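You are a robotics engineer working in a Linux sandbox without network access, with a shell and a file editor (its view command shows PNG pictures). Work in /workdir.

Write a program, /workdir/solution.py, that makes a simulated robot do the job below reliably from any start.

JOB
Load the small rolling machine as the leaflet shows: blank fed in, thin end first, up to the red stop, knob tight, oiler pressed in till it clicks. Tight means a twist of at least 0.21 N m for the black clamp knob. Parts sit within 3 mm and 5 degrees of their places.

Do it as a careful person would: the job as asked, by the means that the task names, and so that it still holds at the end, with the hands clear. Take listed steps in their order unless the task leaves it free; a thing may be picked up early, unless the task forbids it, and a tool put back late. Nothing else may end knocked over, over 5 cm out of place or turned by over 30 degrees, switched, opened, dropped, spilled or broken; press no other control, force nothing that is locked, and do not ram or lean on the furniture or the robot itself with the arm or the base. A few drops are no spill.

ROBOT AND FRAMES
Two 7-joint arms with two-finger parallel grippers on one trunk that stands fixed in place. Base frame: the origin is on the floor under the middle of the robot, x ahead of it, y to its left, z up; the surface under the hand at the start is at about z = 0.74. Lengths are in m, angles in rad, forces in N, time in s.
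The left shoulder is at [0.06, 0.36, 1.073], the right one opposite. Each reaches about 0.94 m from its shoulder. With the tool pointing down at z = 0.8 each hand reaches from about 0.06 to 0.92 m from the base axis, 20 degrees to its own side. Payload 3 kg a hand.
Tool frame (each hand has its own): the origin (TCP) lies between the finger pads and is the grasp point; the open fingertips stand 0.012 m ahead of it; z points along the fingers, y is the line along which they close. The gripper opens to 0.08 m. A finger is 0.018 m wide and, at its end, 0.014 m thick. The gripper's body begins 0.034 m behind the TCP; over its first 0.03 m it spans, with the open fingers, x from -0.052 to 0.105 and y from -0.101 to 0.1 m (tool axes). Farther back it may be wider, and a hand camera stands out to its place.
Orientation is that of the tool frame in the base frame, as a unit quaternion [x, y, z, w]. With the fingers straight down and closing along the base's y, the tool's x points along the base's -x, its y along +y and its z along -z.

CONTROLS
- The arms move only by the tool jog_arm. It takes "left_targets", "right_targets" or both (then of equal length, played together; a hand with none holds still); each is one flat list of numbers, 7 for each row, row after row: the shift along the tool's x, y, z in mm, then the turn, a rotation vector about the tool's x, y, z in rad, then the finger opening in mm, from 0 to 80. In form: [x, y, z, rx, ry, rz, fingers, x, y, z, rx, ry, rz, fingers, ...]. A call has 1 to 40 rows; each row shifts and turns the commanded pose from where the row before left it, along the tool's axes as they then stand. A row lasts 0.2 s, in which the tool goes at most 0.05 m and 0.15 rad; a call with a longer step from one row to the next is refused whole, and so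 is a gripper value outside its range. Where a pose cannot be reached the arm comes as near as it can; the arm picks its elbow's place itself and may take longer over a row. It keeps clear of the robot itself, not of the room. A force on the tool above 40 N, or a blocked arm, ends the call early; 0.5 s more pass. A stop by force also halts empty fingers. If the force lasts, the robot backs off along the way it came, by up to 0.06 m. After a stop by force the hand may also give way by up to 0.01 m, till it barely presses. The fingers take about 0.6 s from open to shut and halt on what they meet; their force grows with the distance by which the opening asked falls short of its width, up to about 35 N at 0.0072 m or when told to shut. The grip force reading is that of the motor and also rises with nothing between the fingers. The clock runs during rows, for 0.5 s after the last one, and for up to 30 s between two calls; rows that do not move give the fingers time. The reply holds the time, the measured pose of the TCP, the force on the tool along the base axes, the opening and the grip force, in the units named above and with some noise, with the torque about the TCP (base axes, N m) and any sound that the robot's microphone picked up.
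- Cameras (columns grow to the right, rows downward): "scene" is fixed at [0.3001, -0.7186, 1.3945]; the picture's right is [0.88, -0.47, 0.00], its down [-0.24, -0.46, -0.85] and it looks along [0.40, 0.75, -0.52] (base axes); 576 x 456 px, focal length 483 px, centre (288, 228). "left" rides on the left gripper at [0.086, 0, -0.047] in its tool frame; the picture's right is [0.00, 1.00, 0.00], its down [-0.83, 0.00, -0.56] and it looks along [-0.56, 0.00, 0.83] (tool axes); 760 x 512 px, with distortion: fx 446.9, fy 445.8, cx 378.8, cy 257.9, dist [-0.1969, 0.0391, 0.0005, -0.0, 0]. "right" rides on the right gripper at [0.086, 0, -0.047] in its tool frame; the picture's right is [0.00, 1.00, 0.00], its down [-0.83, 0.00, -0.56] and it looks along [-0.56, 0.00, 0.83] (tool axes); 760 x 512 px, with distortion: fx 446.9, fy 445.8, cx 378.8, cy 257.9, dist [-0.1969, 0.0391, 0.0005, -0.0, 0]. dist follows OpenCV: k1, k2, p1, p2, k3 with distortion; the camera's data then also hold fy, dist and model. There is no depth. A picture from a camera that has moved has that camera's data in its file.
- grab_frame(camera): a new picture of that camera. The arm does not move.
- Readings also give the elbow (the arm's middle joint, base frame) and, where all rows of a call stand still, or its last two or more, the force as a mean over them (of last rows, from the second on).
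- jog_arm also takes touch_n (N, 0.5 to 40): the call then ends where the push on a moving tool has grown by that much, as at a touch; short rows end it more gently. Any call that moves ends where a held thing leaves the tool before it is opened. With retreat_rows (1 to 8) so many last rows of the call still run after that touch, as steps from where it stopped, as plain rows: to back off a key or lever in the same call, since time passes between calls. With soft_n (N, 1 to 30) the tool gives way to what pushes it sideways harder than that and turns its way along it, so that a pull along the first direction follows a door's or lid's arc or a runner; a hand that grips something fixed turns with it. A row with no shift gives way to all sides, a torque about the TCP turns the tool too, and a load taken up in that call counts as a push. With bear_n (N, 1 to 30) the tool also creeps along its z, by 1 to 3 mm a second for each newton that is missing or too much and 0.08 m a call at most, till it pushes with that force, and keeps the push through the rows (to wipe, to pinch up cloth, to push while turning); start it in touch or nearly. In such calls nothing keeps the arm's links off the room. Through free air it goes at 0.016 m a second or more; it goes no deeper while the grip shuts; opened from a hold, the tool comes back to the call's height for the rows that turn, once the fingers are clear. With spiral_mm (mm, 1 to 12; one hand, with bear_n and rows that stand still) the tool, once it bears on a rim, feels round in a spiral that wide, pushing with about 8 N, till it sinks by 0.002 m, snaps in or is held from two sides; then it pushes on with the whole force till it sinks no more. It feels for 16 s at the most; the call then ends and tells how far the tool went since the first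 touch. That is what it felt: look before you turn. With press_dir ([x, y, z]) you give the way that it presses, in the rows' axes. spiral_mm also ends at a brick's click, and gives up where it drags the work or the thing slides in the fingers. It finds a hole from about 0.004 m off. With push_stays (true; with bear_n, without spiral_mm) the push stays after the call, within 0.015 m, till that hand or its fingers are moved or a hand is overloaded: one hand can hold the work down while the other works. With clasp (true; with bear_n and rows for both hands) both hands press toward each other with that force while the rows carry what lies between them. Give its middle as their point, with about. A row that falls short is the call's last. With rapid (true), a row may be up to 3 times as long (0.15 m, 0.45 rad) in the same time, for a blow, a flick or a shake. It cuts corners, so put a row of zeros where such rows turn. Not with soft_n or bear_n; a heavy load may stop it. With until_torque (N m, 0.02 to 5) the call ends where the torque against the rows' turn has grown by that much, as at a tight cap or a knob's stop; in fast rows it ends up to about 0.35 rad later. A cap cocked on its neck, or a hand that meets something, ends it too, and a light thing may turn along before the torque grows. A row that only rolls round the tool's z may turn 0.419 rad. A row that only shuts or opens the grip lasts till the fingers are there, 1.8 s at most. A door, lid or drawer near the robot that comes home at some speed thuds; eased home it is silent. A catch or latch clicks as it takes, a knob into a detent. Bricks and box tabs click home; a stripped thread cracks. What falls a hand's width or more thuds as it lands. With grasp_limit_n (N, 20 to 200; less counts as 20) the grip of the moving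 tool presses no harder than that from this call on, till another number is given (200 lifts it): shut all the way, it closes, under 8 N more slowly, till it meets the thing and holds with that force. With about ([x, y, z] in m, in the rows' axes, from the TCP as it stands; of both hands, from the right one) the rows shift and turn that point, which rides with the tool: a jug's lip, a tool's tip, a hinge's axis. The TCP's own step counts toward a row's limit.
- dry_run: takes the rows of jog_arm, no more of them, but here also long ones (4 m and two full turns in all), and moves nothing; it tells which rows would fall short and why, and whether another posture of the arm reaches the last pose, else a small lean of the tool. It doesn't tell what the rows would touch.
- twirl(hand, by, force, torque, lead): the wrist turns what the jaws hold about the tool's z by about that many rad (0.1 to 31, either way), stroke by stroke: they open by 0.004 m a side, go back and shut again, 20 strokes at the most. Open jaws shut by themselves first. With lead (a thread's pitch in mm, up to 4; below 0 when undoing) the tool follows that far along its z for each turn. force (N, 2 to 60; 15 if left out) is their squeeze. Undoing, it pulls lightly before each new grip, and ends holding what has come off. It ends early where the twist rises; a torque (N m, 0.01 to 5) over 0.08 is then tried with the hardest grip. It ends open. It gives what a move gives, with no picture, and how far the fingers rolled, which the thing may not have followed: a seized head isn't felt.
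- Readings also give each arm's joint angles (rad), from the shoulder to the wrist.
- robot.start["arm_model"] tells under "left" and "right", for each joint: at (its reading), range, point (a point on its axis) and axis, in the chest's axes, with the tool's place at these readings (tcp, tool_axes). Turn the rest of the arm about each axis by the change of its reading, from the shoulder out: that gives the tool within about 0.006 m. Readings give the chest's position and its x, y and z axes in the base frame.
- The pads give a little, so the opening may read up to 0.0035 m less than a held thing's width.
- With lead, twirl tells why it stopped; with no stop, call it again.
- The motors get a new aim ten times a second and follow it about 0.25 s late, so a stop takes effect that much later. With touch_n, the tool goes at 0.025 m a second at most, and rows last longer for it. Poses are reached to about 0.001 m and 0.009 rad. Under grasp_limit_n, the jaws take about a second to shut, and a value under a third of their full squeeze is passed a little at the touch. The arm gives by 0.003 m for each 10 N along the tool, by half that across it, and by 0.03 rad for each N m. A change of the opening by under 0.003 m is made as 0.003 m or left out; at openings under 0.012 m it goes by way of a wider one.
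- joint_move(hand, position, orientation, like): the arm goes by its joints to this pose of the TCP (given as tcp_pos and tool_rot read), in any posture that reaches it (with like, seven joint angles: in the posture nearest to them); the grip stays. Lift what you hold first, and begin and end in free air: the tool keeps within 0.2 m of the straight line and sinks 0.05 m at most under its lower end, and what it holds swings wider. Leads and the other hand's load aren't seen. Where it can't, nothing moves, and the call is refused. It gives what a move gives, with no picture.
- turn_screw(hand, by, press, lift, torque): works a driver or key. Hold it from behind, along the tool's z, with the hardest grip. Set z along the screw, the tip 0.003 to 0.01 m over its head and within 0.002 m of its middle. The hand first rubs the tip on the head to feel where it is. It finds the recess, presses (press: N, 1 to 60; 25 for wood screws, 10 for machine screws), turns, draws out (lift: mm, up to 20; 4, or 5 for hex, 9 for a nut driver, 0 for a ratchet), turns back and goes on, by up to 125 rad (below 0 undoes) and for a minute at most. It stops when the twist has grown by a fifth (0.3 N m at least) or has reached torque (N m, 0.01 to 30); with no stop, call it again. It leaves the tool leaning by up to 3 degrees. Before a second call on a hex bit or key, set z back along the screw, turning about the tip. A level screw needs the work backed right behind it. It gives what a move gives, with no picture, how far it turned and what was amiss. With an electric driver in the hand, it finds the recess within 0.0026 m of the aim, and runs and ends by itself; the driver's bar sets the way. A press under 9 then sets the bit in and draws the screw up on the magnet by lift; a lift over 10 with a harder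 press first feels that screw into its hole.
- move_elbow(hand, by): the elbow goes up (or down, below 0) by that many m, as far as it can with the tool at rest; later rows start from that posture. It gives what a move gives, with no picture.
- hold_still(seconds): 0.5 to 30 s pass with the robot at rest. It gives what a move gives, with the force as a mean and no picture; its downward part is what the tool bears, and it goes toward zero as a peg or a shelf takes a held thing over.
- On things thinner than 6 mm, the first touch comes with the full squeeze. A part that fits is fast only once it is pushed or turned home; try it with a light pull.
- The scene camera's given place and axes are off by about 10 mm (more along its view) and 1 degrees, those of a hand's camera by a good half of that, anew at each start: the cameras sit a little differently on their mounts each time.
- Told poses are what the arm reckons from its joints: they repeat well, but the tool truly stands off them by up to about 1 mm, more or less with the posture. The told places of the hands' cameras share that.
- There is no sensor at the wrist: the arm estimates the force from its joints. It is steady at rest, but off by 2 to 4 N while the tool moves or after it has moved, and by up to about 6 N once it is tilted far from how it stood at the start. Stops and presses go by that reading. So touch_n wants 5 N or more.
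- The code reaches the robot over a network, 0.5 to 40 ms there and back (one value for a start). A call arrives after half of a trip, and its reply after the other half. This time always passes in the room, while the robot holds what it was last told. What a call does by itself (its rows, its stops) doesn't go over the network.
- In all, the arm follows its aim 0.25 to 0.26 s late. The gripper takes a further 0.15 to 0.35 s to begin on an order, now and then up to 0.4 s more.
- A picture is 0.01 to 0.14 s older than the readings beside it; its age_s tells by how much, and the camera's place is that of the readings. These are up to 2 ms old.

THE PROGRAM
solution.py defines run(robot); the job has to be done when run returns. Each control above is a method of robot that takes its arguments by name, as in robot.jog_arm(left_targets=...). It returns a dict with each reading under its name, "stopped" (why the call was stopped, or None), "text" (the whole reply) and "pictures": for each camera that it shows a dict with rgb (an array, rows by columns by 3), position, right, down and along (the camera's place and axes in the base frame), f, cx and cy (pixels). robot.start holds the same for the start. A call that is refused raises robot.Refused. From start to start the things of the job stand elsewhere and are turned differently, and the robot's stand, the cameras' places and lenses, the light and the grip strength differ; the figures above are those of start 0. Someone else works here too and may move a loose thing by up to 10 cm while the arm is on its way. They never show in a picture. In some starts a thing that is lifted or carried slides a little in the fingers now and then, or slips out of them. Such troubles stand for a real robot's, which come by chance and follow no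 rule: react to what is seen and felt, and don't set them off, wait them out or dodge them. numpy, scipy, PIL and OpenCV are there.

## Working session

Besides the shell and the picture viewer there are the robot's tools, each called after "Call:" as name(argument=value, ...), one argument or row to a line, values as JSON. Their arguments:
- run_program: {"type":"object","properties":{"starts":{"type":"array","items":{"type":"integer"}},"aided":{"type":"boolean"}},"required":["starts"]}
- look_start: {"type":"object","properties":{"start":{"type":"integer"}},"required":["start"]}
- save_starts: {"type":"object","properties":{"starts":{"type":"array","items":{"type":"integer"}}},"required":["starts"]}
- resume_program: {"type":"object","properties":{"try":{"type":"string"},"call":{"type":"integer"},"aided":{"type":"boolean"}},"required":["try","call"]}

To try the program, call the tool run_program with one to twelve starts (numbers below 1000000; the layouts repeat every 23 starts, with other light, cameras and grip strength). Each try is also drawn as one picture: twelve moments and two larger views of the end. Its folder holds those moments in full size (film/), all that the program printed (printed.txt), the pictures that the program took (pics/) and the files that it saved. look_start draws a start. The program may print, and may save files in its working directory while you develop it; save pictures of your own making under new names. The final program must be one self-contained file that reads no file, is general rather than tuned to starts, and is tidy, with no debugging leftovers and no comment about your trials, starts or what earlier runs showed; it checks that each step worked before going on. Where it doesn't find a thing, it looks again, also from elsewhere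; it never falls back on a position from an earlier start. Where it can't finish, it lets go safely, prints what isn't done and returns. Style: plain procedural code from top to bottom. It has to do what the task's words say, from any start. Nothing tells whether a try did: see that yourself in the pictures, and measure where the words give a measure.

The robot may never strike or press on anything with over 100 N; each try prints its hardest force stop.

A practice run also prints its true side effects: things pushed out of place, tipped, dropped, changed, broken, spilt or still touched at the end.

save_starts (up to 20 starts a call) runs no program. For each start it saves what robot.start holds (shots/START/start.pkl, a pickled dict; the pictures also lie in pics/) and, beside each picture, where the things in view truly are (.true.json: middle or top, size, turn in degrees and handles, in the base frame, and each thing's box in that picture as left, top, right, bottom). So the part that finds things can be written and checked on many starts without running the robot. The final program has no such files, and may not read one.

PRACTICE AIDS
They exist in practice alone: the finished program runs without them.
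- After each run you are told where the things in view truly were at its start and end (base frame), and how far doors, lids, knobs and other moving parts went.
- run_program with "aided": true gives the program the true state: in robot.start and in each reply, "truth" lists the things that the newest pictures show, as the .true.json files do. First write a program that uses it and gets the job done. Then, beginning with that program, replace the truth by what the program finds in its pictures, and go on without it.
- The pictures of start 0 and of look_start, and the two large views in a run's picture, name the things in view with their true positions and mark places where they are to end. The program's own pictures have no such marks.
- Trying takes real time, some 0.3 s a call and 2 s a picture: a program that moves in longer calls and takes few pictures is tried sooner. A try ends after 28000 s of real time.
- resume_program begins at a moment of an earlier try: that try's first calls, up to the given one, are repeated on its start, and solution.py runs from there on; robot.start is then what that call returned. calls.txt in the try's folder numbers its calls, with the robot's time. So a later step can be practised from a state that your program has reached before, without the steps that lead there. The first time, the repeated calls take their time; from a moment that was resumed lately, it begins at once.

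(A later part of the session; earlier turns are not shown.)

```bash
cd /workdir && cat src/60_find.py src/70_plan.py
```

```text
# ---------------------------------------------------------------- finding the parts

VOXEL = 3.0
ROUGH = [(3, 8), (3, 4), (3, 0), (2, 0)]
PAINTED = {k: skin([MODELS[k]["solids"][i] for i in solids], 7.0) for k, (_, solids) in PAINT.items()}
BODY_MIDDLE = {"pusher": (0, 0, 34), "oiler": (0, 0, 30)}
SKINS = {k: skin(model["solids"], 5.0) for k, model in MODELS.items()}


def stance(part_kind, axis, degrees):
    """The part as it lies on a level top, with its middle over the origin."""
    pose = turn(axis, degrees)
    middle = carry(pose, MODELS[part_kind]["middle"])
    return shift(-middle[0], -middle[1], -carry(pose, MODELS[part_kind]["corners"])[:, 2].min()) @ pose


def middle_of(name, pose=None):
    return carry(PARTS[name] if pose is None else pose, model_of(name)["middle"])


def blind_spots(view, colour):
    """The pixels in which the machine or the leaflet may pass for a part of that colour."""
    if "fixed" not in view:
        view["fixed"] = outline_mask(view, surroundings(*PARTS), 2)
    return view["fixed"] & (colour in ("black", "grey"))


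def colour_share(views, colour, points, blinds):
    votes = [colour_votes(view, colour, points, blind) for view, blind in zip(views, blinds)]
    return np.sum([v[0] for v in votes], 0) / (np.sum([v[1] for v in votes], 0) + 0.3)


def in_sight(view, points, others):
    """Which of these points none of the other things hides."""
    seen = np.ones(len(points), bool)
    for model, pose in others:
        seen[seen] = ~hidden_by(model, pose, points[seen], camera(view)[:3, 3])
    return seen


def colour_match(part_kind, pose, views, others):
    """How much of the part's unhidden outline its colour fills, less what spills over it: 0 to 1."""
    colour, painted = PAINT[part_kind]
    solids = [MODELS[part_kind]["solids"][i] for i in painted]
    filled, total = 0, 1
    for view in views:
        outlines = [project(view, carry(pose, part["corners"]))[0].round().astype(np.int32) for part in solids]
        low = (np.vstack(outlines).min(0) - 14).clip(0)
        crop = np.s_[low[1]:max(np.vstack(outlines)[:, 1].max() + 14, 0), low[0]:max(np.vstack(outlines)[:, 0].max() + 14, 0)]
        shown, free = colours(view)[colour][crop], view["free"][crop]
        if shown.size:
            inside = np.zeros(shown.shape, np.uint8)
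            for outline in outlines:
                cv2.fillConvexPoly(inside, cv2.convexHull(outline - low.astype(np.int32)), 1)
            around = (widened(inside, 12) > widened(inside, 2)) & ~blind_spots(view, colour)[crop]
            area = (free & (inside > 0)).sum() * in_sight(view, carry(pose, PAINTED[part_kind][::2]), others).mean()
            filled += min((shown & free & (inside > 0)).sum(), area)
            total += area + (shown & free & around).sum()
    return filled / total


def judge(part_kind, pose, views, others):
    """A fit with its merit (0 to 1) and its weight of evidence, by the part's edges and its colour."""
    support, count = edge_support(MODELS[part_kind], pose, views, others)
    match = colour_match(part_kind, pose, views, others)
    usual = abs(angle_between(pose[:3, 2], EZ) - STANCES[part_kind][0][1]) < 20
    return {"pose": pose, "merit": support * min(1.0, match / 0.5) * min(1.0, count / 40),
            "evidence": (support - 0.2) * count * match * (1.0 if usual else 0.85)}


def fit_lying(part_kind, pose, views, others, leaning=False):
    """Fits a part that lies still. Unless it may lean, its height and tilt are kept."""
    tilt = (6.0 if leaning else 0.05) / MODELS[part_kind]["radius"]
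    spread = [6, 6, 4 if leaning else 0.4, tilt, tilt, 0.2]
    return judge(part_kind, refine(MODELS[part_kind], pose, views, others, spread, ROUGH), views, others)


def best_fit(part_kind, guesses, views, others):
    """The best of the fits from these guesses; a leaning one counts only where it is clearly better."""
    views = [v for v in views if project(v, carry(guesses[0], SKINS[part_kind]))[1].any()]
    if not views:
        return {"pose": guesses[0], "merit": 0.0, "evidence": 0.0}
    level = max((fit_lying(part_kind, guess, views, others) for guess in guesses), key=lambda fit: fit["evidence"])
    leaning = fit_lying(part_kind, level["pose"], views, others, True)
    better = leaning["merit"] > level["merit"] + (0.06 if len(views) > 1 else 0.15)
    differs = max(angle_between(leaning["pose"][2, :3], level["pose"][2, :3]), abs(leaning["pose"][2, 3] - level["pose"][2, 3])) > 3
    return leaning if better and differs else level


def look_alikes(part_kind, pose):
    """The pose, and those that are easily taken for it: turned about the vertical, or end for end."""
    centre = frame(carry(pose, BODY_MIDDLE.get(part_kind, MODELS[part_kind]["middle"])))
    angles = (0, 30, 60) if part_kind == "stop" else (0, 20, 40) if part_kind == "knob" else (0, 180)
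    return [centre @ turn(EZ, angle) @ inv(centre) @ pose for angle in angles]


def guesses_at(part_kind, spot, views, blinds, ground):
    """The poses near this spot that lay most of the part within its colour, for each way it can lie."""
    half = int((MODELS[part_kind]["radius"] + 24) / VOXEL)
    corner = np.array([*(spot - half * VOXEL), SCENE["bench"]])
    size = np.array([2 * half + 1, 2 * half + 1, int((2 * MODELS[part_kind]["radius"] + 30) / VOXEL)]).clip(max=(99, 99, 54))
    share = colour_share(views, PAINT[part_kind][0], np.moveaxis(np.indices(size), 0, -1) * VOXEL + corner, blinds)
    share = ndimage.gaussian_filter(share, 0.7)
    span = 45 if part_kind == "stop" else 18
    offsets = np.mgrid[-span:span + 1:3, -span:span + 1:3, :1].reshape(3, -1).T + (*spot, SCENE["bench"])
    guesses = []
    for number, lie in enumerate(STANCES[part_kind]):
        period = 360 // SECTORS[part_kind] if lie[1] % 180 == 0 else 360
        tries = []
        for yaw in range(0, period, 4 if part_kind == "guard" else 10):
            pose = turn(EZ, yaw) @ stance(part_kind, *lie)
            lowest = carry(pose, SKINS[part_kind])
            lowest = lowest[lowest[:, 2] < 12][::3] + offsets[:, None]
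            places = offsets + np.outer((height_at(ground, lowest) - lowest[..., 2]).max(1).clip(0), EZ)
            cells = np.round((carry(pose, PAINTED[part_kind][::2]) + places[:, None] - corner) / VOXEL).astype(int).clip(0, size - 1)
            gain = share[cells[..., 0], cells[..., 1], cells[..., 2]].mean(1)
            tries.append((gain.max(), shift(*places[gain.argmax()]) @ pose))
        gains = np.array([t[0] for t in tries])
        peaks = [t for t, top in zip(tries, ndimage.maximum_filter1d(gains, 5, mode="wrap")) if t[0] >= top]
        guesses += sorted(peaks, key=lambda t: -t[0])[:2] + ([] if number or part_kind == "guard" else tries[::2])
    best = max(gain for gain, _ in guesses)
    return [pose for gain, pose in guesses if gain > max(0.75 * best, 0.15)]


def over_bench(points):
    cells = np.round((points[..., :2] - PLAN[0, 0]) / CELL).astype(int).clip(0, np.array(PLAN.shape[:2]) - 1)
    return SCENE["top"][cells[..., 0], cells[..., 1]]


def colour_hull(part_kind, views, others, corner, size, step):
    """On a grid of points, the share of the pictures that show the part's colour, of those that can see the point."""
    colour = PAINT[part_kind][0]
    points = np.moveaxis(np.indices(size), 0, -1) * step + corner
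    votes = [colour_votes(view, colour, points, blind_spots(view, colour)) for view in views]
    highest = height_at(widened(height_map(others), 20), points) + 2 * MODELS[part_kind]["radius"]
    some = (np.sum([shown for shown, _ in votes], 0) >= 2) & over_bench(points) & (points[..., 2] < highest)
    able = np.array([counts[some] & in_sight(view, points[some], others) for view, (_, counts) in zip(views, votes)])
    agree = (able & np.array([shown[some] for shown, _ in votes])).sum(0)
    share = np.zeros(size, np.float32)
    share[some] = np.where(agree >= 2, agree / (able.sum(0) + 0.2), 0)
    return share


def lumps(share, count):
    """The grid cells of the largest lumps in a colour hull."""
    labels = ndimage.label(ndimage.binary_dilation(share > 0.75, iterations=2))[0] * (share > 0.75)
    sizes = np.bincount(labels.ravel())[1:]
    return [np.argwhere(labels == 1 + k) for k in np.argsort(-sizes)[:count] if sizes[k] > max(5, 0.15 * sizes.max())]


def tumbled_guesses(part_kind, views, share, corner, cells):
    """Poses of any tilt in which a part lies within a lump of its colour and spans it in each picture."""
    painted = PAINTED[part_kind][::len(PAINTED[part_kind]) // 120 + 1]
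    lump, centre = cells * VOXEL + corner, painted.mean(0)
    compass = ring(np.zeros(3), EZ, 1.0, 12)[:, :2].T
    spans = [(project(view, lump)[0] @ compass).max(0) for view in views]
    random = np.random.default_rng(0)

    def fill(axes, places):
        points = (painted - centre) @ axes.transpose(0, 2, 1) + places[:, None]
        within = ndimage.map_coordinates(share, np.moveaxis((points - corner) / VOXEL, -1, 0), order=1).mean(1)
        short = [(span - (project(view, points)[0] @ compass).max(1)).clip(0).mean(1) for view, span in zip(views, spans)]
        return within - np.mean(short, 0) / 15

    axes, places = Rotation.random(400, random).as_matrix(), np.tile(lump.mean(0), (400, 1))
    score = fill(axes, places)
    for size in np.geomspace(10, 1, 70):
        new_axes = Rotation.from_rotvec(random.normal(0, size / MODELS[part_kind]["radius"], places.shape)).as_matrix() @ axes
        new_places = places + random.normal(0, size / 2, places.shape)
        new_score = fill(new_axes, new_places)
        better = new_score > score
        axes[better], places[better], score[better] = new_axes[better], new_places[better], new_score[better]
        kept = np.argsort(-score)[:int(len(score) * 0.985)]
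        axes, places, score = axes[kept], places[kept], score[kept]
    guesses = []
    for pose in (frame(place, turned_axes) @ frame(-centre) for place, turned_axes in zip(places, axes)):
        if all(max(apart(part_kind, pose, other)) > 10 for other in guesses):
            guesses.append(pose)
    return guesses[:24]


def search_tumbled(part_kind, views, others, near):
    """Fits of a part that may have fallen near this spot and come to rest in any way."""
    corner = np.array([*(near[:2] - 70 * VOXEL), SCENE["bench"]])
    share = colour_hull(part_kind, views, others, corner, (141, 141, 56), VOXEL)
    smooth, found = ndimage.gaussian_filter(share, 0.6), []
    for cells in lumps(share, 2):
        fits = [fit_lying(part_kind, guess, views, others, True) for guess in tumbled_guesses(part_kind, views, smooth, corner, cells)]
        fits = [fit_lying(part_kind, fit["pose"], views, others, True) for fit in sorted(fits, key=lambda f: -f["evidence"])[:8]]
        found.append(max(fits, key=lambda fit: fit["evidence"]))
    return found


def blank_guesses(views):
    """The blank shows as a long bright strip with nothing bright beside it, at whatever height it lies."""
    found = []
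    for z in (7, 26, RAIL_Z + 7, AXIS_Z):
        grey = plan_view(views, "grey", SCENE["bench"] + z)
        strip = [(grey, (-150, 150, -4, 4), 1.0), (grey, (-150, 150, 12, 20), -0.6), (grey, (-150, 150, -20, -12), -0.6)]
        pose = best_overlay(strip, range(0, 180, 4), SCENE["bench"] + z)[1]
        yaw = np.degrees(np.arctan2(pose[1, 0], pose[0, 0]))
        found.append(best_overlay(strip, yaw + np.arange(-3, 4), SCENE["bench"] + z))
    return [pose @ turn(EZ, flip) @ turn(EZ, 90) @ turn(EX, 90) @ shift(0, 0, along)
            for _, pose in sorted(found, key=lambda f: -f[0])[:3] for flip in (0, 180) for along in (-10, 0, 10)]


def search(part_kind, views, others, near=None):
    """Where the pictures show a part of this kind: a list of fits, the best first."""
    colour = PAINT[part_kind][0]
    if part_kind == "blank":
        groups = [blank_guesses(views)]
    else:
        blinds = [blind_spots(view, colour) for view in views]
        ground = cv2.erode(height_map(surroundings(*PARTS)), np.ones((7, 7)))
        heights = (118, 28) if part_kind == "guard" else (14, 38) if part_kind in ("rest", "pusher", "stop") else (15,)
        floor = height_at(ground, PLAN).clip(max=SCENE["bench"] + (0 if part_kind == "guard" else PLATE_Z))
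        plan = ndimage.gaussian_filter(np.max([plan_view(views, colour, floor + z, blinds) for z in heights], 0), 2.0)
        if near is not None:
            plan[np.linalg.norm(PLAN - near[:2], axis=-1) > 160] = 0
        peaks = np.nonzero((plan >= ndimage.maximum_filter(plan, 11)) & (plan > max(0.2, 0.45 * plan.max())))
        spots = PLAN[peaks][np.argsort(-plan[peaks])][:6]
        groups = [guesses_at(part_kind, spot, views, blinds, ground) for spot in spots]
    found = [best_fit(part_kind, guesses, views, others) for guesses in groups if guesses]
    found = [best_fit(part_kind, look_alikes(part_kind, fit["pose"]), views, others) for fit in found if fit["merit"] > 0.1]
    if near is not None:
        found += [{**fit, "evidence": 0.9 * fit["evidence"]} for fit in search_tumbled(part_kind, views, others, near)]
    for model, pose in others:
        found = [f for f in found if (depth_in(model, carry(inv(pose) @ f["pose"], PAINTED[part_kind])) > -2).mean() < 0.3]
    return sorted(found, key=lambda fit: -fit["evidence"])


def find_leaflet(views):
    """The leaflet by the edge where the bench's colour gives way to paper, then by its outline."""
    others = [(MACHINE, SCENE["machine"])]
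    blinds = [outline_mask(view, others, 2) for view in views]
    bench = plan_view(views, "bench", SCENE["bench"], blinds)
    paper = plan_view(views, "grey", SCENE["bench"], blinds)
    paper[(PLAN[..., 0] < SCENE["machine"][0, 3] + 40)] = 0
    _, pose = best_overlay([(bench, (-24, -4, -210, 210), 1.0), (bench, (4, 60, -210, 210), -1.0), (paper, (4, 60, -210, 210), 0.5),
                            (bench, (0, 40, 215, 245), 0.3), (bench, (0, 40, -245, -215), 0.3)], range(-30, 31, 3), SCENE["bench"])
    return refine(LEAFLET, pose, views, others, [10, 20, 0.1, 1e-3, 1e-3, 0.05], [(3, 20), (3, 10), (3, 4), (2, 0)])


def find_top(views):
    """Where the bench's top is, short of its edges."""
    patches, count = ndimage.label(ndimage.binary_opening(plan_view(views, "bench", SCENE["bench"]) > 0.45, iterations=2))
    sizes = np.bincount(patches.ravel())[1:]
    cells = np.argwhere(np.isin(patches, 1 + np.nonzero(sizes > 0.2 * sizes.max())[0]))
    top = cv2.fillConvexPoly(np.zeros(PLAN.shape[:2], np.uint8), cv2.convexHull(cells[:, ::-1].astype(np.int32)), 1)
    return ndimage.binary_erosion(top, iterations=4)

# ---------------------------------------------------------------- choosing a grasp

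MOST_LEAN = 66.0
SPREADS = (8, 14, 24)                 # by how much the jaws may be opened beyond a part's width


def grasp_set(part_kind, pinches):
    """Grasps as tool poses in the part's frame, from (point, line of closing, width, cost, how far back the TCP may lie)."""
    poses, widths, costs = [], [], []
    for point, closing, span, cost, depths in pinches:
        hand = np.vstack([HAND_SKIN[HAND_SKIN[:, 2] > -110], finger_points(span + 5)])[::2]
        for pitch, flip, depth in product(range(0, 360, 10), (0, 180), depths):
            pose = upright(frame(point), EY, closing) @ turn(EY, pitch) @ turn(EZ, flip) @ shift(0, 0, -depth)
            if depth_in(MODELS[part_kind], carry(pose, hand)).max() < -1.5:
                poses.append(pose), widths.append(span), costs.append(cost + 0.1 * depth)
    return {"poses": np.array(poses), "widths": np.array(widths), "costs": np.array(costs)}


def heading(degrees):
    return turn(EZ, degrees)[:3, 0]


GRASPS = {part_kind: grasp_set(part_kind, pinches) for part_kind, pinches in {
    "rest": [((0, 0, 36), EY, 24, 0.0, (0,)), ((0, 0, 46), EX, 40, 0.1, (0, 6)), ((0, 0, 30), EX, 40, 0.6, (0,)),
             ((12, 0, 51), EY, 24, 1.0, (0, 4, 7)), ((0, 0, 12), EX, 40, 1.0, (3,)), ((0, 0, 12), EY, 24, 1.0, (0,))],
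    "stop": [((0, 0, 100.5), heading(yaw), 26, 0.0, (0, 7)) for yaw in range(0, 90, 15)]
            + [((0, 0, z), EX, 19.6, 1.0, (4,)) for z in (14, 44, 72)],
    "bush": [((0, 0, -6), EY, 34, 0.0, (0, 4, 10)), ((0, 0, 17), EY, 26, 0.5, (0, 6)), ((0, 0, 7), EZ, 38, 1.0, (0, 4, 8))],
    "blank": [((0, 0, z), EY, 14, abs(z + 6) / 16, (0, 3, 6, 8)) for z in (-42, -15, 20, 32, 48)],
    "pusher": [((0, 0, 56), EX, 50, 0.0, (0, 5)), ((12, 0, 56), EY, 36, 0.3, (0, 5)), ((0, 0, 36), EX, 50, 1.0, (0,)),
               ((0, 0, 12), EX, 50, 1.0, (0,)), ((12, 0, 30), EY, 36, 1.0, (0,)), ((0, 0, 12), EY, 36, 1.0, (0,))],
    "knob": [((0, 0, 17), heading(yaw), 33, 0.0, (0, 3, 6)) for yaw in (0, 15, 30, 45)] + [((0, 0, 12), EZ, 24, 1.5, (3, 7))],
    "oiler": [((0, 0, 30), EY, 24, 0.0, (0, 3, 6, 8)), ((0, 0, 23), EY, 24, 1.5, (3, 6)), ((0, 0, 37), EY, 24, 1.0, (3, 6)),
              ((0, 0, 23), EZ, 46, 1.0, (2, 6))],
    "guard": [((0, 0, 119), heading(yaw), 24, 0.0, (0,)) for yaw in range(0, 180, 15)],
}.items()}


def twins(part_kind, pose):
    """All poses in which the part looks just as it does in this one."""
    if SECTORS[part_kind] == 36 and abs(pose[2, 2]) < 0.9:
        across = unit(np.cross(EZ, pose[:3, 2]))
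        pose = frame(pose[:3, 3], np.c_[across, np.cross(pose[:3, 2], across), pose[:3, 2]])
    return np.array([pose @ turn(EZ, 360 * k / SECTORS[part_kind]) for k in range(SECTORS[part_kind])])


def ease(hand, tools):
    """The cost of each tool pose by its lean and by the arm's limits, there and lifted from there."""
    lean = np.degrees(np.arccos((-tools[:, 2, 2]).clip(-1, 1)))
    lifted = tools.copy()
    lifted[:, 2, 3] = np.maximum(tools[:, 2, 3] + 60, SCENE["bench"] + 230)
    cost = np.maximum(strain(hand, tools), strain(hand, lifted)) + (lean / 35) ** 2 + 6 * tools[:, 2, 1] ** 2
    return np.where(lean < MOST_LEAN, cost, np.inf)


def above_bench(tools):
    lowest = (tools[..., 2, :3] @ HAND["corners"].T).min(-1) - 3
    return np.minimum(lowest, (tools[..., 2, :3] @ FINGER["corners"].T).min(-1)) + tools[..., 2, 3] > SCENE["bench"]


def room_for(hand, tools, widths, obstacles):
    """The cost of each tool pose by how near it comes to things, and the opening that keeps it clearest."""
    body = gap_of(obstacles, body_points(hand, tools), 0.7)
    sides = np.sign(finger_points(2)[:, 1:2]) * EY / 2
    gaps = np.array([gap_of(obstacles, carry_all(tools, finger_points(0) + (widths + spread).clip(max=80)[:, None, None] * sides), 0)
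                     for spread in SPREADS])
    with np.errstate(divide="ignore"):
        cost = np.where(body >= 3, 12 / body, np.inf) + 5 / gaps.max(0).clip(max=8)
    return cost, (widths + np.array(SPREADS)[gaps.clip(max=8).argmax(0)]).clip(max=80)


def hand_fits(hand, tool, opening):
    """Whether the hand can stand at this pose with its jaws so far open."""
    points = np.vstack([body_points(hand, tool[None])[0], carry(tool, finger_points(opening))])
    return np.isfinite(strain(hand, tool[None])[0]) and (points[:, 2] > height_at(height_map(surroundings()), points)).all()


def out_of_sight(tools, point, heights):
    """For each tool pose, whether something stands between its camera and this point."""
    eyes = carry_all(tools, CAMERA_IN_TOOL[None, :3, 3])
    sight = eyes + (point - eyes) * np.linspace(0, 0.85, 16)[:, None]
    return (height_at(heights, sight) > sight[..., 2]).any(1)


def options(name, poses, obstacles, sweeps=(), watched=None):
    """For each hand and grasp of a part at any of these poses: the least cost, with its tool pose and opening.

    Sweeps are further poses of the hand, each as a change in the base frame, one in the tool's, and the obstacles there;
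    watched is a point that the camera should see, with the heights of what may hide it."""
    grasps = GRASPS[kind(name)]
    tools = np.vstack([twins(kind(name), pose) for pose in poses])[:, None] @ grasps["poses"]
    choices = {}
    for hand in JAWS:
        cost = np.where(above_bench(tools), ease(hand, tools.reshape(-1, 4, 4)).reshape(tools.shape[:2]), np.inf)
        if watched is not None:
            cost += 2 * out_of_sight(tools.reshape(-1, 4, 4), *watched).reshape(cost.shape)
        cost[cost > np.sort(cost, 0)[:max(10, len(tools) // 3)][-1]] = np.inf
        opening = np.zeros(cost.shape)
        twin, grasp = np.nonzero(np.isfinite(cost))
        for first in range(0, len(twin), 100):
            some = twin[first:first + 100], grasp[first:first + 100]
            tight, opening[some] = room_for(hand, tools[some], grasps["widths"][some[1]], obstacles)
            for change, own_change, beside in sweeps:
                there = change @ tools[some] @ own_change
                tight = np.maximum(tight, room_for(hand, there, grasps["widths"][some[1]], beside)[0] + 0.3 * ease(hand, there))
            cost[some] += tight
        best = cost.argmin(0), np.arange(cost.shape[1])
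        choices[hand] = {"cost": cost[best] + grasps["costs"] / 2, "tool": tools[best], "opening": opening[best], "back": 0}
    return choices


def options_at(name, pose):
    return options(name, [pose], obstacle_map(surroundings(name) + [(model_of(name), pose)]))


def least(choices):
    return min(choice["cost"].min() for choice in choices.values())


def start_options(name, left_out=()):
    """The grasps of a part from above; failing those, the ones reached along the fingers, or else a little askew."""
    pose, middle, same = PARTS[name], middle_of(name), np.eye(4)
    with_part = obstacle_map(surroundings(name, *left_out) + [(model_of(name), pose)])
    choices = options(name, [pose], with_part)
    if np.isfinite(least(choices)):
        return choices
    without = obstacle_map(surroundings(name, *left_out))
    choices = options(name, [pose], without, [(same, shift(0, 0, -15), without), (same, shift(0, 0, -32), with_part)])
    if np.isfinite(least(choices)) or name in ("blank", "guard"):
        return {hand: {**choice, "cost": choice["cost"] + 3, "back": 32} for hand, choice in choices.items()}
    if abs(pose[2, 2]) < 0.35:
        pose = upright(frame(middle, pose[:3, :3]), EZ, unit(pose[:3, 2] * (1, 1, 0))) @ frame(-model_of(name)["middle"])
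    choices = options(name, spun(pose, middle, (-18, -9, 0, 9, 18)), with_part)
    return {hand: {**choice, "cost": choice["cost"] + 4} for hand, choice in choices.items()}


def best_move(name, starts, ends):
    """The hand and the grasp that serve best at both ends of a move."""
    costs = {hand: starts[hand]["cost"] + ends[hand]["cost"] for hand in JAWS}
    hand = min(costs, key=lambda h: costs[h].min())
    k = costs[hand].argmin()
    in_hand = inv(GRASPS[kind(name)]["poses"][k])
    return {"name": name, "hand": hand, "cost": costs[hand][k], "in_hand": in_hand, "width": GRASPS[kind(name)]["widths"][k],
            "start": starts[hand]["tool"][k] @ in_hand, "opening": starts[hand]["opening"][k], "back": starts[hand]["back"],
            "end": ends[hand]["tool"][k] @ in_hand, "release": ends[hand]["opening"][k]}


def free_spots(name, near, count):
    """Places on the bench, well apart, each with a cost by its room and how far it is from the edges, the robot and near."""
    heights = height_map(surroundings(name))
    taken = (height_at(heights, PLAN) > SCENE["bench"] + 1) | ~SCENE["top"]
    for other in set(PARTS) - {name}:
        taken |= np.linalg.norm(PLAN - middle_of(other)[:2], axis=-1) < 15
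    taken |= (np.abs(PLAN - carry(SCENE["machine"], (0, -200, 0))[:2]) < (60, 200)).all(-1)    # the lane of the feed
    room = ndimage.distance_transform_edt(~taken) * CELL
    needed = {"blank": 16, "guard": 55}.get(name, 35)
    away = np.min([np.linalg.norm(PLAN - SHOULDER[hand][:2], axis=-1) for hand in JAWS], 0)
    inland = ndimage.distance_transform_edt(SCENE["top"]) * CELL
    cost = ((90 - room).clip(0) + 0.6 * (130 - inland).clip(0) + 0.15 * (away - 620).clip(0)
            + 0.08 * np.linalg.norm(PLAN - near[:2], axis=-1)) / 25
    cost, spots = np.where(room > needed, cost - cost[room > needed].min(initial=99), np.inf), []
    while len(spots) < count and np.isfinite(cost.min()):
        spots.append((PLAN[np.unravel_index(cost.argmin(), cost.shape)], cost.min()))
        cost[np.linalg.norm(PLAN - spots[-1][0], axis=-1) < 90] = np.inf
    return spots


def set_down_poses(name, near):
    """Poses in which the part could be put down clear of everything, on the bench's top, and their costs."""
    heights, poses, costs = widened(height_map(surroundings(name)), 12), [], []
    for spot, cost in free_spots(name, near, 9 if name in ("blank", "guard") else 6):
        for lie in STEADY[kind(name)]:
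            for yaw in range(0, 360 // SECTORS[kind(name)] if lie[1] % 180 == 0 else 360, 30):
                pose = shift(*spot, SCENE["bench"]) @ turn(EZ, yaw) @ stance(kind(name), *lie)
                points = carry(pose, SKINS[kind(name)])
                if height_at(heights, points).max() < SCENE["bench"] + 1 and over_bench(points).all():
                    poses.append(pose), costs.append(cost)
    return poses, np.array(costs)


def rough_costs(name, pose):
    """For each hand and grasp, the least cost of a part at this pose on an empty bench."""
    poses = twins(kind(name), pose)
    tools = poses[::3 if len(poses) > 6 else 1, None] @ GRASPS[kind(name)]["poses"]
    costs = np.full((2, *tools.shape[:2]), np.inf)
    able = above_bench(tools) & (tools[..., 2, 2] < 0)
    costs[:, able] = [ease(hand, tools[able]) for hand in JAWS]
    return costs.min(1) + GRASPS[kind(name)]["costs"] / 2


def by_way_of_bench(name, starts, ends):
    """The best first move to a place on the bench, from where one more move, or else several, reach the goal."""
    (poses, costs), best = set_down_poses(name, middle_of(name)), {"cost": np.inf}
    if not poses:
        return best
    rough = np.array([rough_costs(name, pose) for pose in poses])
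    first, last = ((rough + [side[hand]["cost"] for hand in JAWS]).min((1, 2)) for side in (starts, ends))
    several = np.full(len(poses), np.inf)
    for _ in range(3):
        several = 15 + (rough + (rough + np.minimum(last, several)[:, None, None]).min(0)).min((1, 2))
    several = np.minimum(several, 99)
    estimates = costs + first + np.minimum(last, several)
    for rank, k in enumerate(np.argsort(estimates)):
        if estimates[k] + 2 >= best["cost"] or rank >= (12 if best["cost"] < 30 else 40):
            break
        between = options_at(name, poses[k])
        move_there = best_move(name, starts, between)
        move_there["cost"] += costs[k] + min(best_move(name, between, ends)["cost"], several[k] + 2)
        best = min(best, move_there, key=lambda plan: plan["cost"])
    return best
```

```bash
cd /workdir && cat src/80_act.py
```

```text
# ---------------------------------------------------------------- keeping track of the parts

SEEN = 0.3                            # the merit from which a fit counts
FINE = [(3, 5), (3, 0), (2, 0), (2, 0)]
SEARCH_ORDER = ("pusher", "stop", "front rest", "rear rest", "guard", "blank", "bush", "oiler", "knob")
FEED = 120.0                          # the blank is laid down so far short of the stop
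WAY_IN = {"bush": (-18, 3), "blank": (-FEED - 25, 5), "knob": (-3, 11), "oiler": (-3, 6)}    # along each one's own axis


def place_of(name):
    return SCENE["machine"] @ PLACES[name]


def is_round(name):
    return SECTORS[kind(name)] == 36


def apart(name, pose, other):
    """How far two poses of a part differ, in mm and in degrees, leaving out turns that change nothing."""
    distance = np.linalg.norm(middle_of(name, pose) - middle_of(name, other))
    if is_round(name):
        return distance, angle_between(pose[:3, 2], other[:3, 2])
    return distance, min(miss(twin, other)[1] for twin in twins(kind(name), pose))


def nearest_twin(name, pose, to, any_turn=False):
    """The pose among those that look like this one that is turned least from another."""
    if is_round(name) or any_turn:
        return frame(pose[:3, 3], upright(to, EZ, pose[:3, 2])[:3, :3])
    return min(twins(kind(name), pose), key=lambda twin: miss(twin, to)[1])


def steadied(views):
    """The machine as these views have it, which were taken near one another and share the arm's small error."""
    return refine(MACHINE, SCENE["machine"], views, surroundings()[1:], [1, 1, 1, 6e-4, 6e-4, 1.5e-3], FINE,
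                  pivot=views[-1]["tool"][:3, 3])


def lose(name):
    LAST_SEEN[name] = middle_of(name, PARTS.pop(name))


def fit_near(name, guesses, views):
    """The best fit of a part on the machine, close to one of these poses."""
    model, others = model_of(name), surroundings(name)
    spread = [1.5, 1.5, 1.5, *np.array([0.3, 0.3, 3]) / model["radius"]]
    return max((judge(kind(name), refine(model, guess, views, others, spread, FINE), views, others) for guess in guesses),
               key=lambda fit: fit["evidence"])


def find(name, views, near=None):
    """Looks for a part in these views, and notes where it is; one that was seen before may be on its way into its place."""
    fits = [fit for fit in search(kind(name), views, surroundings(), near) if fit["evidence"] > 50]
    if name in LAST_SEEN:
        ways = product(np.arange(*WAY_IN.get(name, (0, 1)), 3), (0, 20, 40) if name == "knob" else (0,))
        fits.append(fit_near(name, [place_of(name) @ shift(0, 0, z) @ turn(EZ, yaw) for z, yaw in ways], views))
    for fit in sorted(fits, key=lambda f: -f["evidence"]):
        log("   find", name, "%.2f %.0f" % (fit["merit"], fit["evidence"]), p6(fit["pose"]))
        if fit["merit"] > SEEN:
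            PARTS[name] = fit["pose"]
            return True
    return False


def views_round(point):
    """Pictures of one spot from several sides, taken by the nearer hand."""
    hand = min(JAWS, key=lambda h: np.linalg.norm(point - SHOULDER[h]))
    sides = [(0, 78, 330), (55, 58, 330), (0, 45, 330), (-55, 58, 330)]
    views = [view for side in sides for view in look_at(hand, point, *side)]
    for view in views:
        view["off"] = inv(camera(view)) @ SCENE["machine"] @ inv(steadied([view])) @ camera(view)
    return views


def shows(view, name):
    """Whether a view takes in enough of a part, where it is thought to be, to tell if it is there."""
    return len(seen_edges(model_of(name), PARTS[name], view, surroundings(name))[0]) >= 50


def review(views, names):
    """Fits these parts anew where the views show enough of them; one that has gone counts as missing."""
    for name in names:
        others = surroundings(name)
        shown = sum(len(seen_edges(model_of(name), PARTS[name], view, others)[0]) for view in views)
        if shown > 0.8 * sum(len(seen_edges(model_of(name), PARTS[name], {**view, "fingers": []}, [])[0]) for view in views) \
                and any(project(view, carry(PARTS[name], model_of(name)["corners"]))[1].all() for view in views):
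            fit = best_fit(kind(name), [PARTS[name]], views, others)
            log("   review", name, "%.2f" % fit["merit"], np.round(apart(name, fit["pose"], PARTS[name]), 1))
            if fit["merit"] < 0.15:
                lose(name)


def find_missing():
    """Looks for each part that is not where it was thought to be: first nearby, then all over the bench."""
    for name in [n for n in SEARCH_ORDER if n not in PARTS]:
        if name in LAST_SEEN:
            views = views_round(np.array([*LAST_SEEN[name][:2], SCENE["bench"] + 20]))
            review(views, loose_parts())
            if find(name, views, LAST_SEEN[name]):
                continue
        views = survey()
        review(views, loose_parts())
        if not find(name, views):
            raise Trouble(f"the {name} is not to be seen")
    if len(PARTS) < len(PLACES):
        find_missing()


# ---------------------------------------------------------------- picking up

def feel(hand, target, force, stride=2.0):
    """Goes slowly to a pose, and stops where it meets something."""
    return follow(hand, line(AIM[hand], target, stride), touch_n=force)


def lower(hand, target):
    """Goes down among things, to a pose on the way to which nothing should be met."""
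    if feel(hand, target, 10, 5) and miss(tool_pose(hand), target)[0] > 3.5:
        raise Trouble(f"the {hand} hand met something on its way down")


def hover(hand, tool):
    """The pose above this one from which the hand travels."""
    if hand in HELD:
        return raised(tool, max(lift_to_travel(hand, tool[None])[0], 24))
    return raised(tool, max(SCENE["bench"] + TRAVEL_Z - carry(tool, load_points(hand))[:, 2].min(), 30))


def rise(hand):
    """Lifts the hand straight up to the height at which it travels."""
    start = AIM[hand]
    move(hand, line(start, raised(start, 14), 7) + line(raised(start, 14), hover(hand, start), 30), still=1)


def look_again(name, views):
    """Fits a part anew to close views, the last of which has to bear it out."""
    fit = best_fit(kind(name), [PARTS[name]], views, surroundings(name))
    fit = judge(kind(name), fit["pose"], views[-1:], surroundings(name))
    log("   again", name, "%.2f" % fit["merit"], p6(fit["pose"]), np.round(apart(name, fit["pose"], PARTS[name]), 2))
    if fit["merit"] < SEEN:
        lose(name)
        raise Trouble(f"the {name} is no longer where it was")
    PARTS[name] = fit["pose"]


def askew(plan):
    return apart(plan["name"], PARTS[plan["name"]], plan["start"])[1] > 4


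def approach(plan):
    """Brings the open hand close over the part, with a look at it and its neighbours; gives the tool pose that grips it."""
    name, hand = plan["name"], plan["hand"]
    expected, tool = PARTS[name], plan["start"] @ inv(plan["in_hand"])
    before = tool @ shift(0, 0, -plan["back"])
    JAWS[hand] = max(plan["opening"], 64)
    travel(hand, hover(hand, before))
    views = [snap(hand)]
    if not shows(views[0], name):
        views = look_at(hand, middle_of(name), 0, 70, 280) or views
        travel(hand, hover(hand, before))
    look_again(name, views)
    review(views, [n for n in loose_parts() if n != name and np.linalg.norm(middle_of(n) - tool[:3, 3]) < 220])
    if len(PARTS) < len(PLACES):
        raise Trouble("a part has been moved")
    low = max(lift_needed(hand, before[None], 12, 12)[0], 40 - plan["back"])
    if low < tool_pose(hand)[2, 3] - before[2, 3] - 20:
        move(hand, line(AIM[hand], raised(before, low), 14), still=1)
        views.append(snap(hand))
        if shows(views[-1], name):
            look_again(name, views)
    if max(apart(name, PARTS[name], expected)) > 5:
        raise Trouble(f"the {name} lies otherwise than it seemed")
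    return nearest_twin(name, PARTS[name], expected) @ inv(expected) @ tool


def pick(plan):
    """Takes the part as planned, and lifts it."""
    name, hand = plan["name"], plan["hand"]
    wider = 9.0 if askew(plan) else 3.5
    tool = approach(plan)
    before = tool @ shift(0, 0, -plan["back"])
    set_jaws(hand, plan["opening"])
    move(hand, line(AIM[hand], raised(before, max(lift_needed(hand, before[None], 5, 4)[0], 0)), 14))
    lose(name)
    stopped = follow(hand, line(AIM[hand], before, 4.5) + line(before, tool, 4.5), touch_n=9)
    slide = inv(tool_pose(hand)) @ tool
    log("   down", stopped, p6(inv(slide)), reading(hand, "force"))
    if stopped and np.linalg.norm(slide[:3, 3]) > 3.5:
        follow(hand, line(AIM[hand], AIM[hand] @ shift(0, 0, -plan["back"]), 5))
        raise Trouble(f"the fingers met something on their way to the {name}")
    set_jaws(hand, 0)
    log("   grip", width(hand), plan["width"], reading(hand, "grip_force"), reading(hand, "force"))
    if not -4.5 < width(hand) - plan["width"] < wider:
        set_jaws(hand, plan["opening"])
        follow(hand, line(AIM[hand], before, 5))
        raise Trouble(f"the fingers did not close on the {name} as they should")
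    HELD[hand] = name, frame(slide[:3, 3] * (1, 0, 1), rot(rotvec(slide) * EY)) @ plan["in_hand"]    # the pads line it up
    if plan["back"] and feel(hand, before, 15, 4):
        raise Trouble(f"the {name} is caught")
    rise(hand)
    look_at_load(hand)


# ---------------------------------------------------------------- putting down

def held_pose(hand):
    return tool_pose(hand) @ HELD[hand][1]


def tool_for(hand, pose):
    """The tool pose that brings the held part to this pose."""
    return pose @ inv(HELD[hand][1])


def look_at_load(hand):
    """Fits the held part's pose in the hand to a new picture; gives that view, in which the part hides things."""
    name, in_hand = HELD[hand]
    view = snap(hand)
    tool, model, others = view["tool"], model_of(name), surroundings()
    twist = 0.02 if name in ("stop", "guard", "knob") else 0.004

    def fit_from(slide_x, slide_z, pitch, play):
        guess = tool @ shift(slide_x, 0, slide_z) @ turn(EY, pitch) @ in_hand
        spread = [play, 0.5, play, 0.003, 0.0015 * play ** 3, twist]
        pose = refine(model, guess, [view], others, spread, [(4, 14)] * (play > 1) + FINE, tool[:3, :3], tool[:3, 3])
        return judge(kind(name), pose, [view], others)

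    firm = fit_from(0, 0, 0, 1)
    slid = max((fit_from(-0.85 * far, 0.5 * far, pitch, 3) for far in (-3, 0, 3) for pitch in (-5, 0, 5)), key=lambda f: f["evidence"])
    log("   in hand", name, "%.2f %.2f" % (firm["merit"], slid["merit"]), p6(inv(tool) @ firm["pose"] @ inv(in_hand)), p6(inv(tool) @ slid["pose"] @ inv(in_hand)))
    if max(firm["merit"], slid["merit"]) < 0.45:
        slid = max([slid] + [fit_from(x, z, pitch, 3) for x in (-6, 0, 6) for z in (-4, 3, 10) for pitch in (-30, -15, 0, 15, 30)],
                   key=lambda f: f["evidence"])
        log("   slid", name, "%.2f" % slid["merit"], p6(inv(tool) @ slid["pose"] @ inv(in_hand)))
    fit = slid if slid["merit"] > firm["merit"] + 0.08 else firm
    if fit["merit"] > 0.2:
        HELD[hand] = name, inv(tool) @ fit["pose"]
    return {**view, "fingers": view["fingers"] + [({**model, "slack": -1.0}, held_pose(hand))]}


def bring(plan, way, depth):
    """Brings the held part before the plan's end, which it is to enter by depth along way; gives that end as last seen."""
    hand, name = plan["hand"], plan["name"]
    in_machine, before = inv(SCENE["machine"]) @ plan["end"], frame(-way * (depth + 4))
    travel(hand, hover(hand, tool_for(hand, before @ plan["end"])))
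    views = []
    for _ in range(5):
        views.append(look_at_load(hand))
        machine = steadied(views[:2])
        log("   machine", carry(machine @ inv(SCENE["machine"]), plan["end"][:3, 3]) - plan["end"][:3, 3], p6(inv(SCENE["machine"]) @ machine)[3:])
        goal = nearest_twin(name, machine @ in_machine, held_pose(hand), name == "knob")
        off = miss(held_pose(hand), before @ goal)
        log("   off", np.round(off, 2))
        if off[0] < 3 and off[1] < 1.5:
            return goal
        if not hand_fits(hand, tool_for(hand, goal), plan["release"]):
            break
        ready = tool_for(hand, before @ goal)
        above = raised(ready, max(tool_pose(hand)[2, 3] - ready[2, 3], 8))
        move(hand, line(AIM[hand], above))
        lower(hand, raised(ready, 6))
        move(hand, [ready], still=1)
    raise Trouble(f"the {name} has slid too far in the fingers")


def short_of(hand, goal, way):
    return (goal[:3, 3] - held_pose(hand)[:3, 3]) @ way


def rub_in(hand, goal, press):
    """Presses the held part down on its rim by so many mm and rubs it round in growing circles, till it sinks."""
    on_rim, centre = tool_pose(hand), frame(goal[:3, 3])
    for steps in np.arange(48).reshape(-1, 8):
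        follow(hand, [frame(heading(40 * k) * (1.3 + k / 24) - EZ * press) @ centre @ turn(EZ, 0.8 * np.sin(1.7 * k))
                      @ inv(centre) @ on_rim for k in steps])
        log("   rub", p6(inv(goal) @ held_pose(hand)))
        if tool_pose(hand)[2, 3] < on_rim[2, 3] - 0.6 * press:
            break
    follow(hand, [raised(tool_pose(hand), -press)])


def find_opening(hand, goal, way, depth, sure, tries, press=0):
    """Touches the held part to its opening, a little off each time, till it goes in by sure; gives the goal as found."""
    across = SCENE["machine"][:3, 0]
    for number, (u, v) in enumerate(tries):
        aim = frame(u * across + v * np.cross(across, way)) @ goal
        clear = frame(-way * (depth + 2.5 - short_of(hand, aim, way) + (AIM[hand] - tool_pose(hand))[:3, 3] @ way)) @ AIM[hand]
        if number % 5 == 4 or number and press:
            move(hand, line(AIM[hand], clear), still=1)
            look_at_load(hand)
        move(hand, [clear] + line(clear, tool_for(hand, frame(-way * (depth + 2.5)) @ aim)))
        stopped = feel(hand, tool_for(hand, frame(-way * (depth - sure - 2)) @ aim), 6, 2.2)
        log("   peck", np.round((u, v), 2), bool(stopped), "in %.1f" % (depth - short_of(hand, aim, way)), p6(held_pose(hand) @ inv(aim) @ frame(aim[:3, 3])) - np.r_[aim[:3, 3], 0, 0, 0], reading(hand, "force"))
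        if press and short_of(hand, aim, way) > depth - sure:
            rub_in(hand, aim, press)
            aim = frame(way * short_of(hand, aim, way)) @ held_pose(hand)
        if short_of(hand, aim, way) < depth - sure:
            return aim
    move(hand, line(AIM[hand], tool_for(hand, frame(-way * (depth + 4)) @ goal), 5))
    raise Trouble(f"the {HELD[hand][0]} does not go into its place")


def push_home(hand, goal, way, force):
    """Pushes the held part on till it seats."""
    stopped = feel(hand, tool_for(hand, frame(way * force / 2.5) @ goal), force, 1.5)
    log("   home", bool(stopped), "short %.1f" % short_of(hand, goal, way), reading(hand, "force"))
    look_at_load(hand)
    if short_of(hand, goal, way) > 2.3:
        raise Trouble(f"the {HELD[hand][0]} has not seated")


def let_go(hand, opening):
    """Opens the jaws, notes where the part was left, and lifts the hand clear; gives a view of the part."""
    follow(hand, line(AIM[hand], tool_pose(hand)))
    name, pose = HELD[hand][0], held_pose(hand)
    del HELD[hand]
    PARTS[name] = pose
    set_jaws(hand, opening)
    move(hand, line(AIM[hand], raised(AIM[hand], 25), 7), still=1)
    view = snap(hand)
    rise(hand)
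    return view


def set_down(plan):
    """Stands or lays the held part on the bench, and sees how it has come to rest."""
    hand, name = plan["hand"], plan["name"]
    goal = bring(plan, -EZ, 4)
    feel(hand, tool_for(hand, raised(goal, -4)), 6, 1.5)
    look_again(name, [let_go(hand, plan["release"])])


def set_down_roughly(plan):
    """Sets a part that was taken askew on the bench, to be looked for there."""
    hand, tool = plan["hand"], tool_for(plan["hand"], plan["end"])
    travel(hand, hover(hand, tool))
    lower(hand, raised(tool, 14))
    feel(hand, raised(tool, -4), 6, 1.5)
    let_go(hand, max(plan["release"], width(hand) + 14))
    lose(plan["name"])


def put_back(hand):
    """Puts what the hand holds down on the bench, if the arm can."""
    name = HELD[hand][0]
    look_at_load(hand)
    poses, cost = set_down_poses(name, held_pose(hand)[:3, 3])
    poses = np.reshape([twins(kind(name), pose) for pose in poses], (-1, 4, 4))
    tools = poses @ inv(HELD[hand][1])
    cost = np.repeat(cost, SECTORS[kind(name)]) + ease(hand, tools)
    best = np.argsort(cost)[:150]
    tight, openings = room_for(hand, tools[best], np.full(len(best), width(hand)), obstacle_map(surroundings()))
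    k = (cost[best] + tight).argmin()
    if np.isinf(cost[best[k]] + tight[k]):
        raise Trouble(f"there is no place to put the {name} down")
    set_down({"hand": hand, "name": name, "end": poses[best[k]], "release": openings[k]})


# ---------------------------------------------------------------- pushing with the shut fingers

def fingers_at(name, points, way, reach):
    """The best hand and pose for touching one of these points and pushing on along way so far, with their cost."""
    azimuth = np.degrees(np.arctan2(way[1], way[0]))
    stances = np.array([turn(EY, -lean) @ turn(EX, side) @ turn(EZ, azimuth + yaw) @ DOWN @ shift(0, 0, -7)
                        for lean in range(0, 46, 5) for side in (0, -20, 20) for yaw in (0, 90, 180, 270)])
    tips = FINGER_SKIN[FINGER_SKIN[:, 2] >= 0]
    stances[:, :3, 3] -= np.outer((carry_all(stances, np.vstack([tips, tips * (1, -1, 1)])) @ way).max(1), way)
    tools = np.vstack([frame(point) @ stances for point in points])
    beside = obstacle_map(surroundings(name))
    checks = [(frame(-way * 8) @ tools, obstacle_map(surroundings()))]
    checks += [(frame(way * s) @ tools, beside) for s in np.linspace(0, reach, 8)]
    costs = {}
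    for hand in JAWS:
        gaps = np.min([np.minimum(gap_of(near, body_points(hand, there), 0.7), gap_of(near, carry_all(there, finger_points(0)), 0))
                       for there, near in checks], 0)
        costs[hand] = np.max([ease(hand, there) for there, _ in checks], 0) + np.where(gaps > 0, 10 / gaps.clip(min=1), np.inf)
        costs[hand] += (tools[:, 2, 3] - tools[:, 2, 3].min()) / 10
    hand = min(costs, key=lambda h: costs[h].min())
    return costs[hand].min(), hand, tools[costs[hand].argmin()]


def pushes(name):
    """Straight pushes that bring a part into more room, the best first: the gain, the way and the length of each."""
    heights, points = height_map(surroundings(name)), carry(PARTS[name], SKINS[kind(name)])
    ground = cv2.erode(heights, np.ones((7, 7)))
    sunk = (height_at(ground, points) - points[:, 2]).clip(0) + 2
    grid = np.dstack(np.meshgrid(*[corner + np.arange(size) for corner, size in zip(MAP_CORNER, MAP_SIZE)], indexing="ij"))
    room = ndimage.distance_transform_edt(over_bench(grid) & (heights < points[:, 2].min() - SCENE["bench"] + 8)).clip(max=50)
    lengths, found = np.arange(0, 161, 5), []
    for way in map(heading, range(0, 360, 10)):
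        moved = points + lengths[:, None, None] * way
        free = ((height_at(ground, moved) - moved[..., 2] < sunk) & (over_bench(moved) >= over_bench(points))).all(1).cumprod()
        away = np.min([np.linalg.norm(moved.mean(1)[:, :2] - SHOULDER[hand][:2], axis=1) for hand in JAWS], 0)
        worth = height_at(room, moved).mean(1) - 0.2 * (away - 740).clip(0) - 0.04 * lengths
        found += [(worth[k] - worth[0], way, lengths[k]) for k in (3, 6, 10, 15, 20, 26, 32) if free[k]]
    return sorted(found, key=lambda push: -push[0])


def plan_nudge(name):
    """The best push for which the fingers can get behind the part: the hand, its pose at the touch, and the shift."""
    points, middle = carry(PARTS[name], SKINS[kind(name)]), middle_of(name)
    best = -np.inf, None
    for gain, way, length in pushes(name)[:60]:
        if gain - 2 < best[0]:
            break
        strip = points[np.abs((points - middle) @ np.cross(EZ, way)) < 14]
        rear = strip[(strip - middle) @ way < ((strip - middle) @ way).min() + 8]
        low, high = rear[:, 2].min(), rear[:, 2].max()
        touch = (middle + way * ((rear - middle) @ way).min()) * (1, 1, 0)
        cost, hand, tool = fingers_at(name, [touch + EZ * z for z in np.linspace(min(low + 7, high), min(low + 30, high), 3)], way, length)
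        log("   push", "%.1f" % gain, way, length, "%.1f" % cost)
        best = max(best, (gain - cost, (hand, tool, way * length)), key=lambda push: push[0])
    if best[1] is None:
        lose(name)
        raise Trouble(f"the {name} can neither be taken nor pushed")
    return best[1]


def nudge(name):
    """Pushes a part that cannot be taken into more room, to be looked for there."""
    hand, tool, push = plan_nudge(name)
    behind = frame(-8 * unit(push)) @ tool
    JAWS[hand] = 0.0
    travel(hand, hover(hand, behind))
    lose(name)
    lower(hand, behind)
    feel(hand, frame(push) @ tool, 12, 4)
    LAST_SEEN[name] += tool_pose(hand)[:3, 3] - tool[:3, 3]
    move(hand, line(AIM[hand], frame(-6 * unit(push)) @ tool_pose(hand), 3))
    rise(hand)
```

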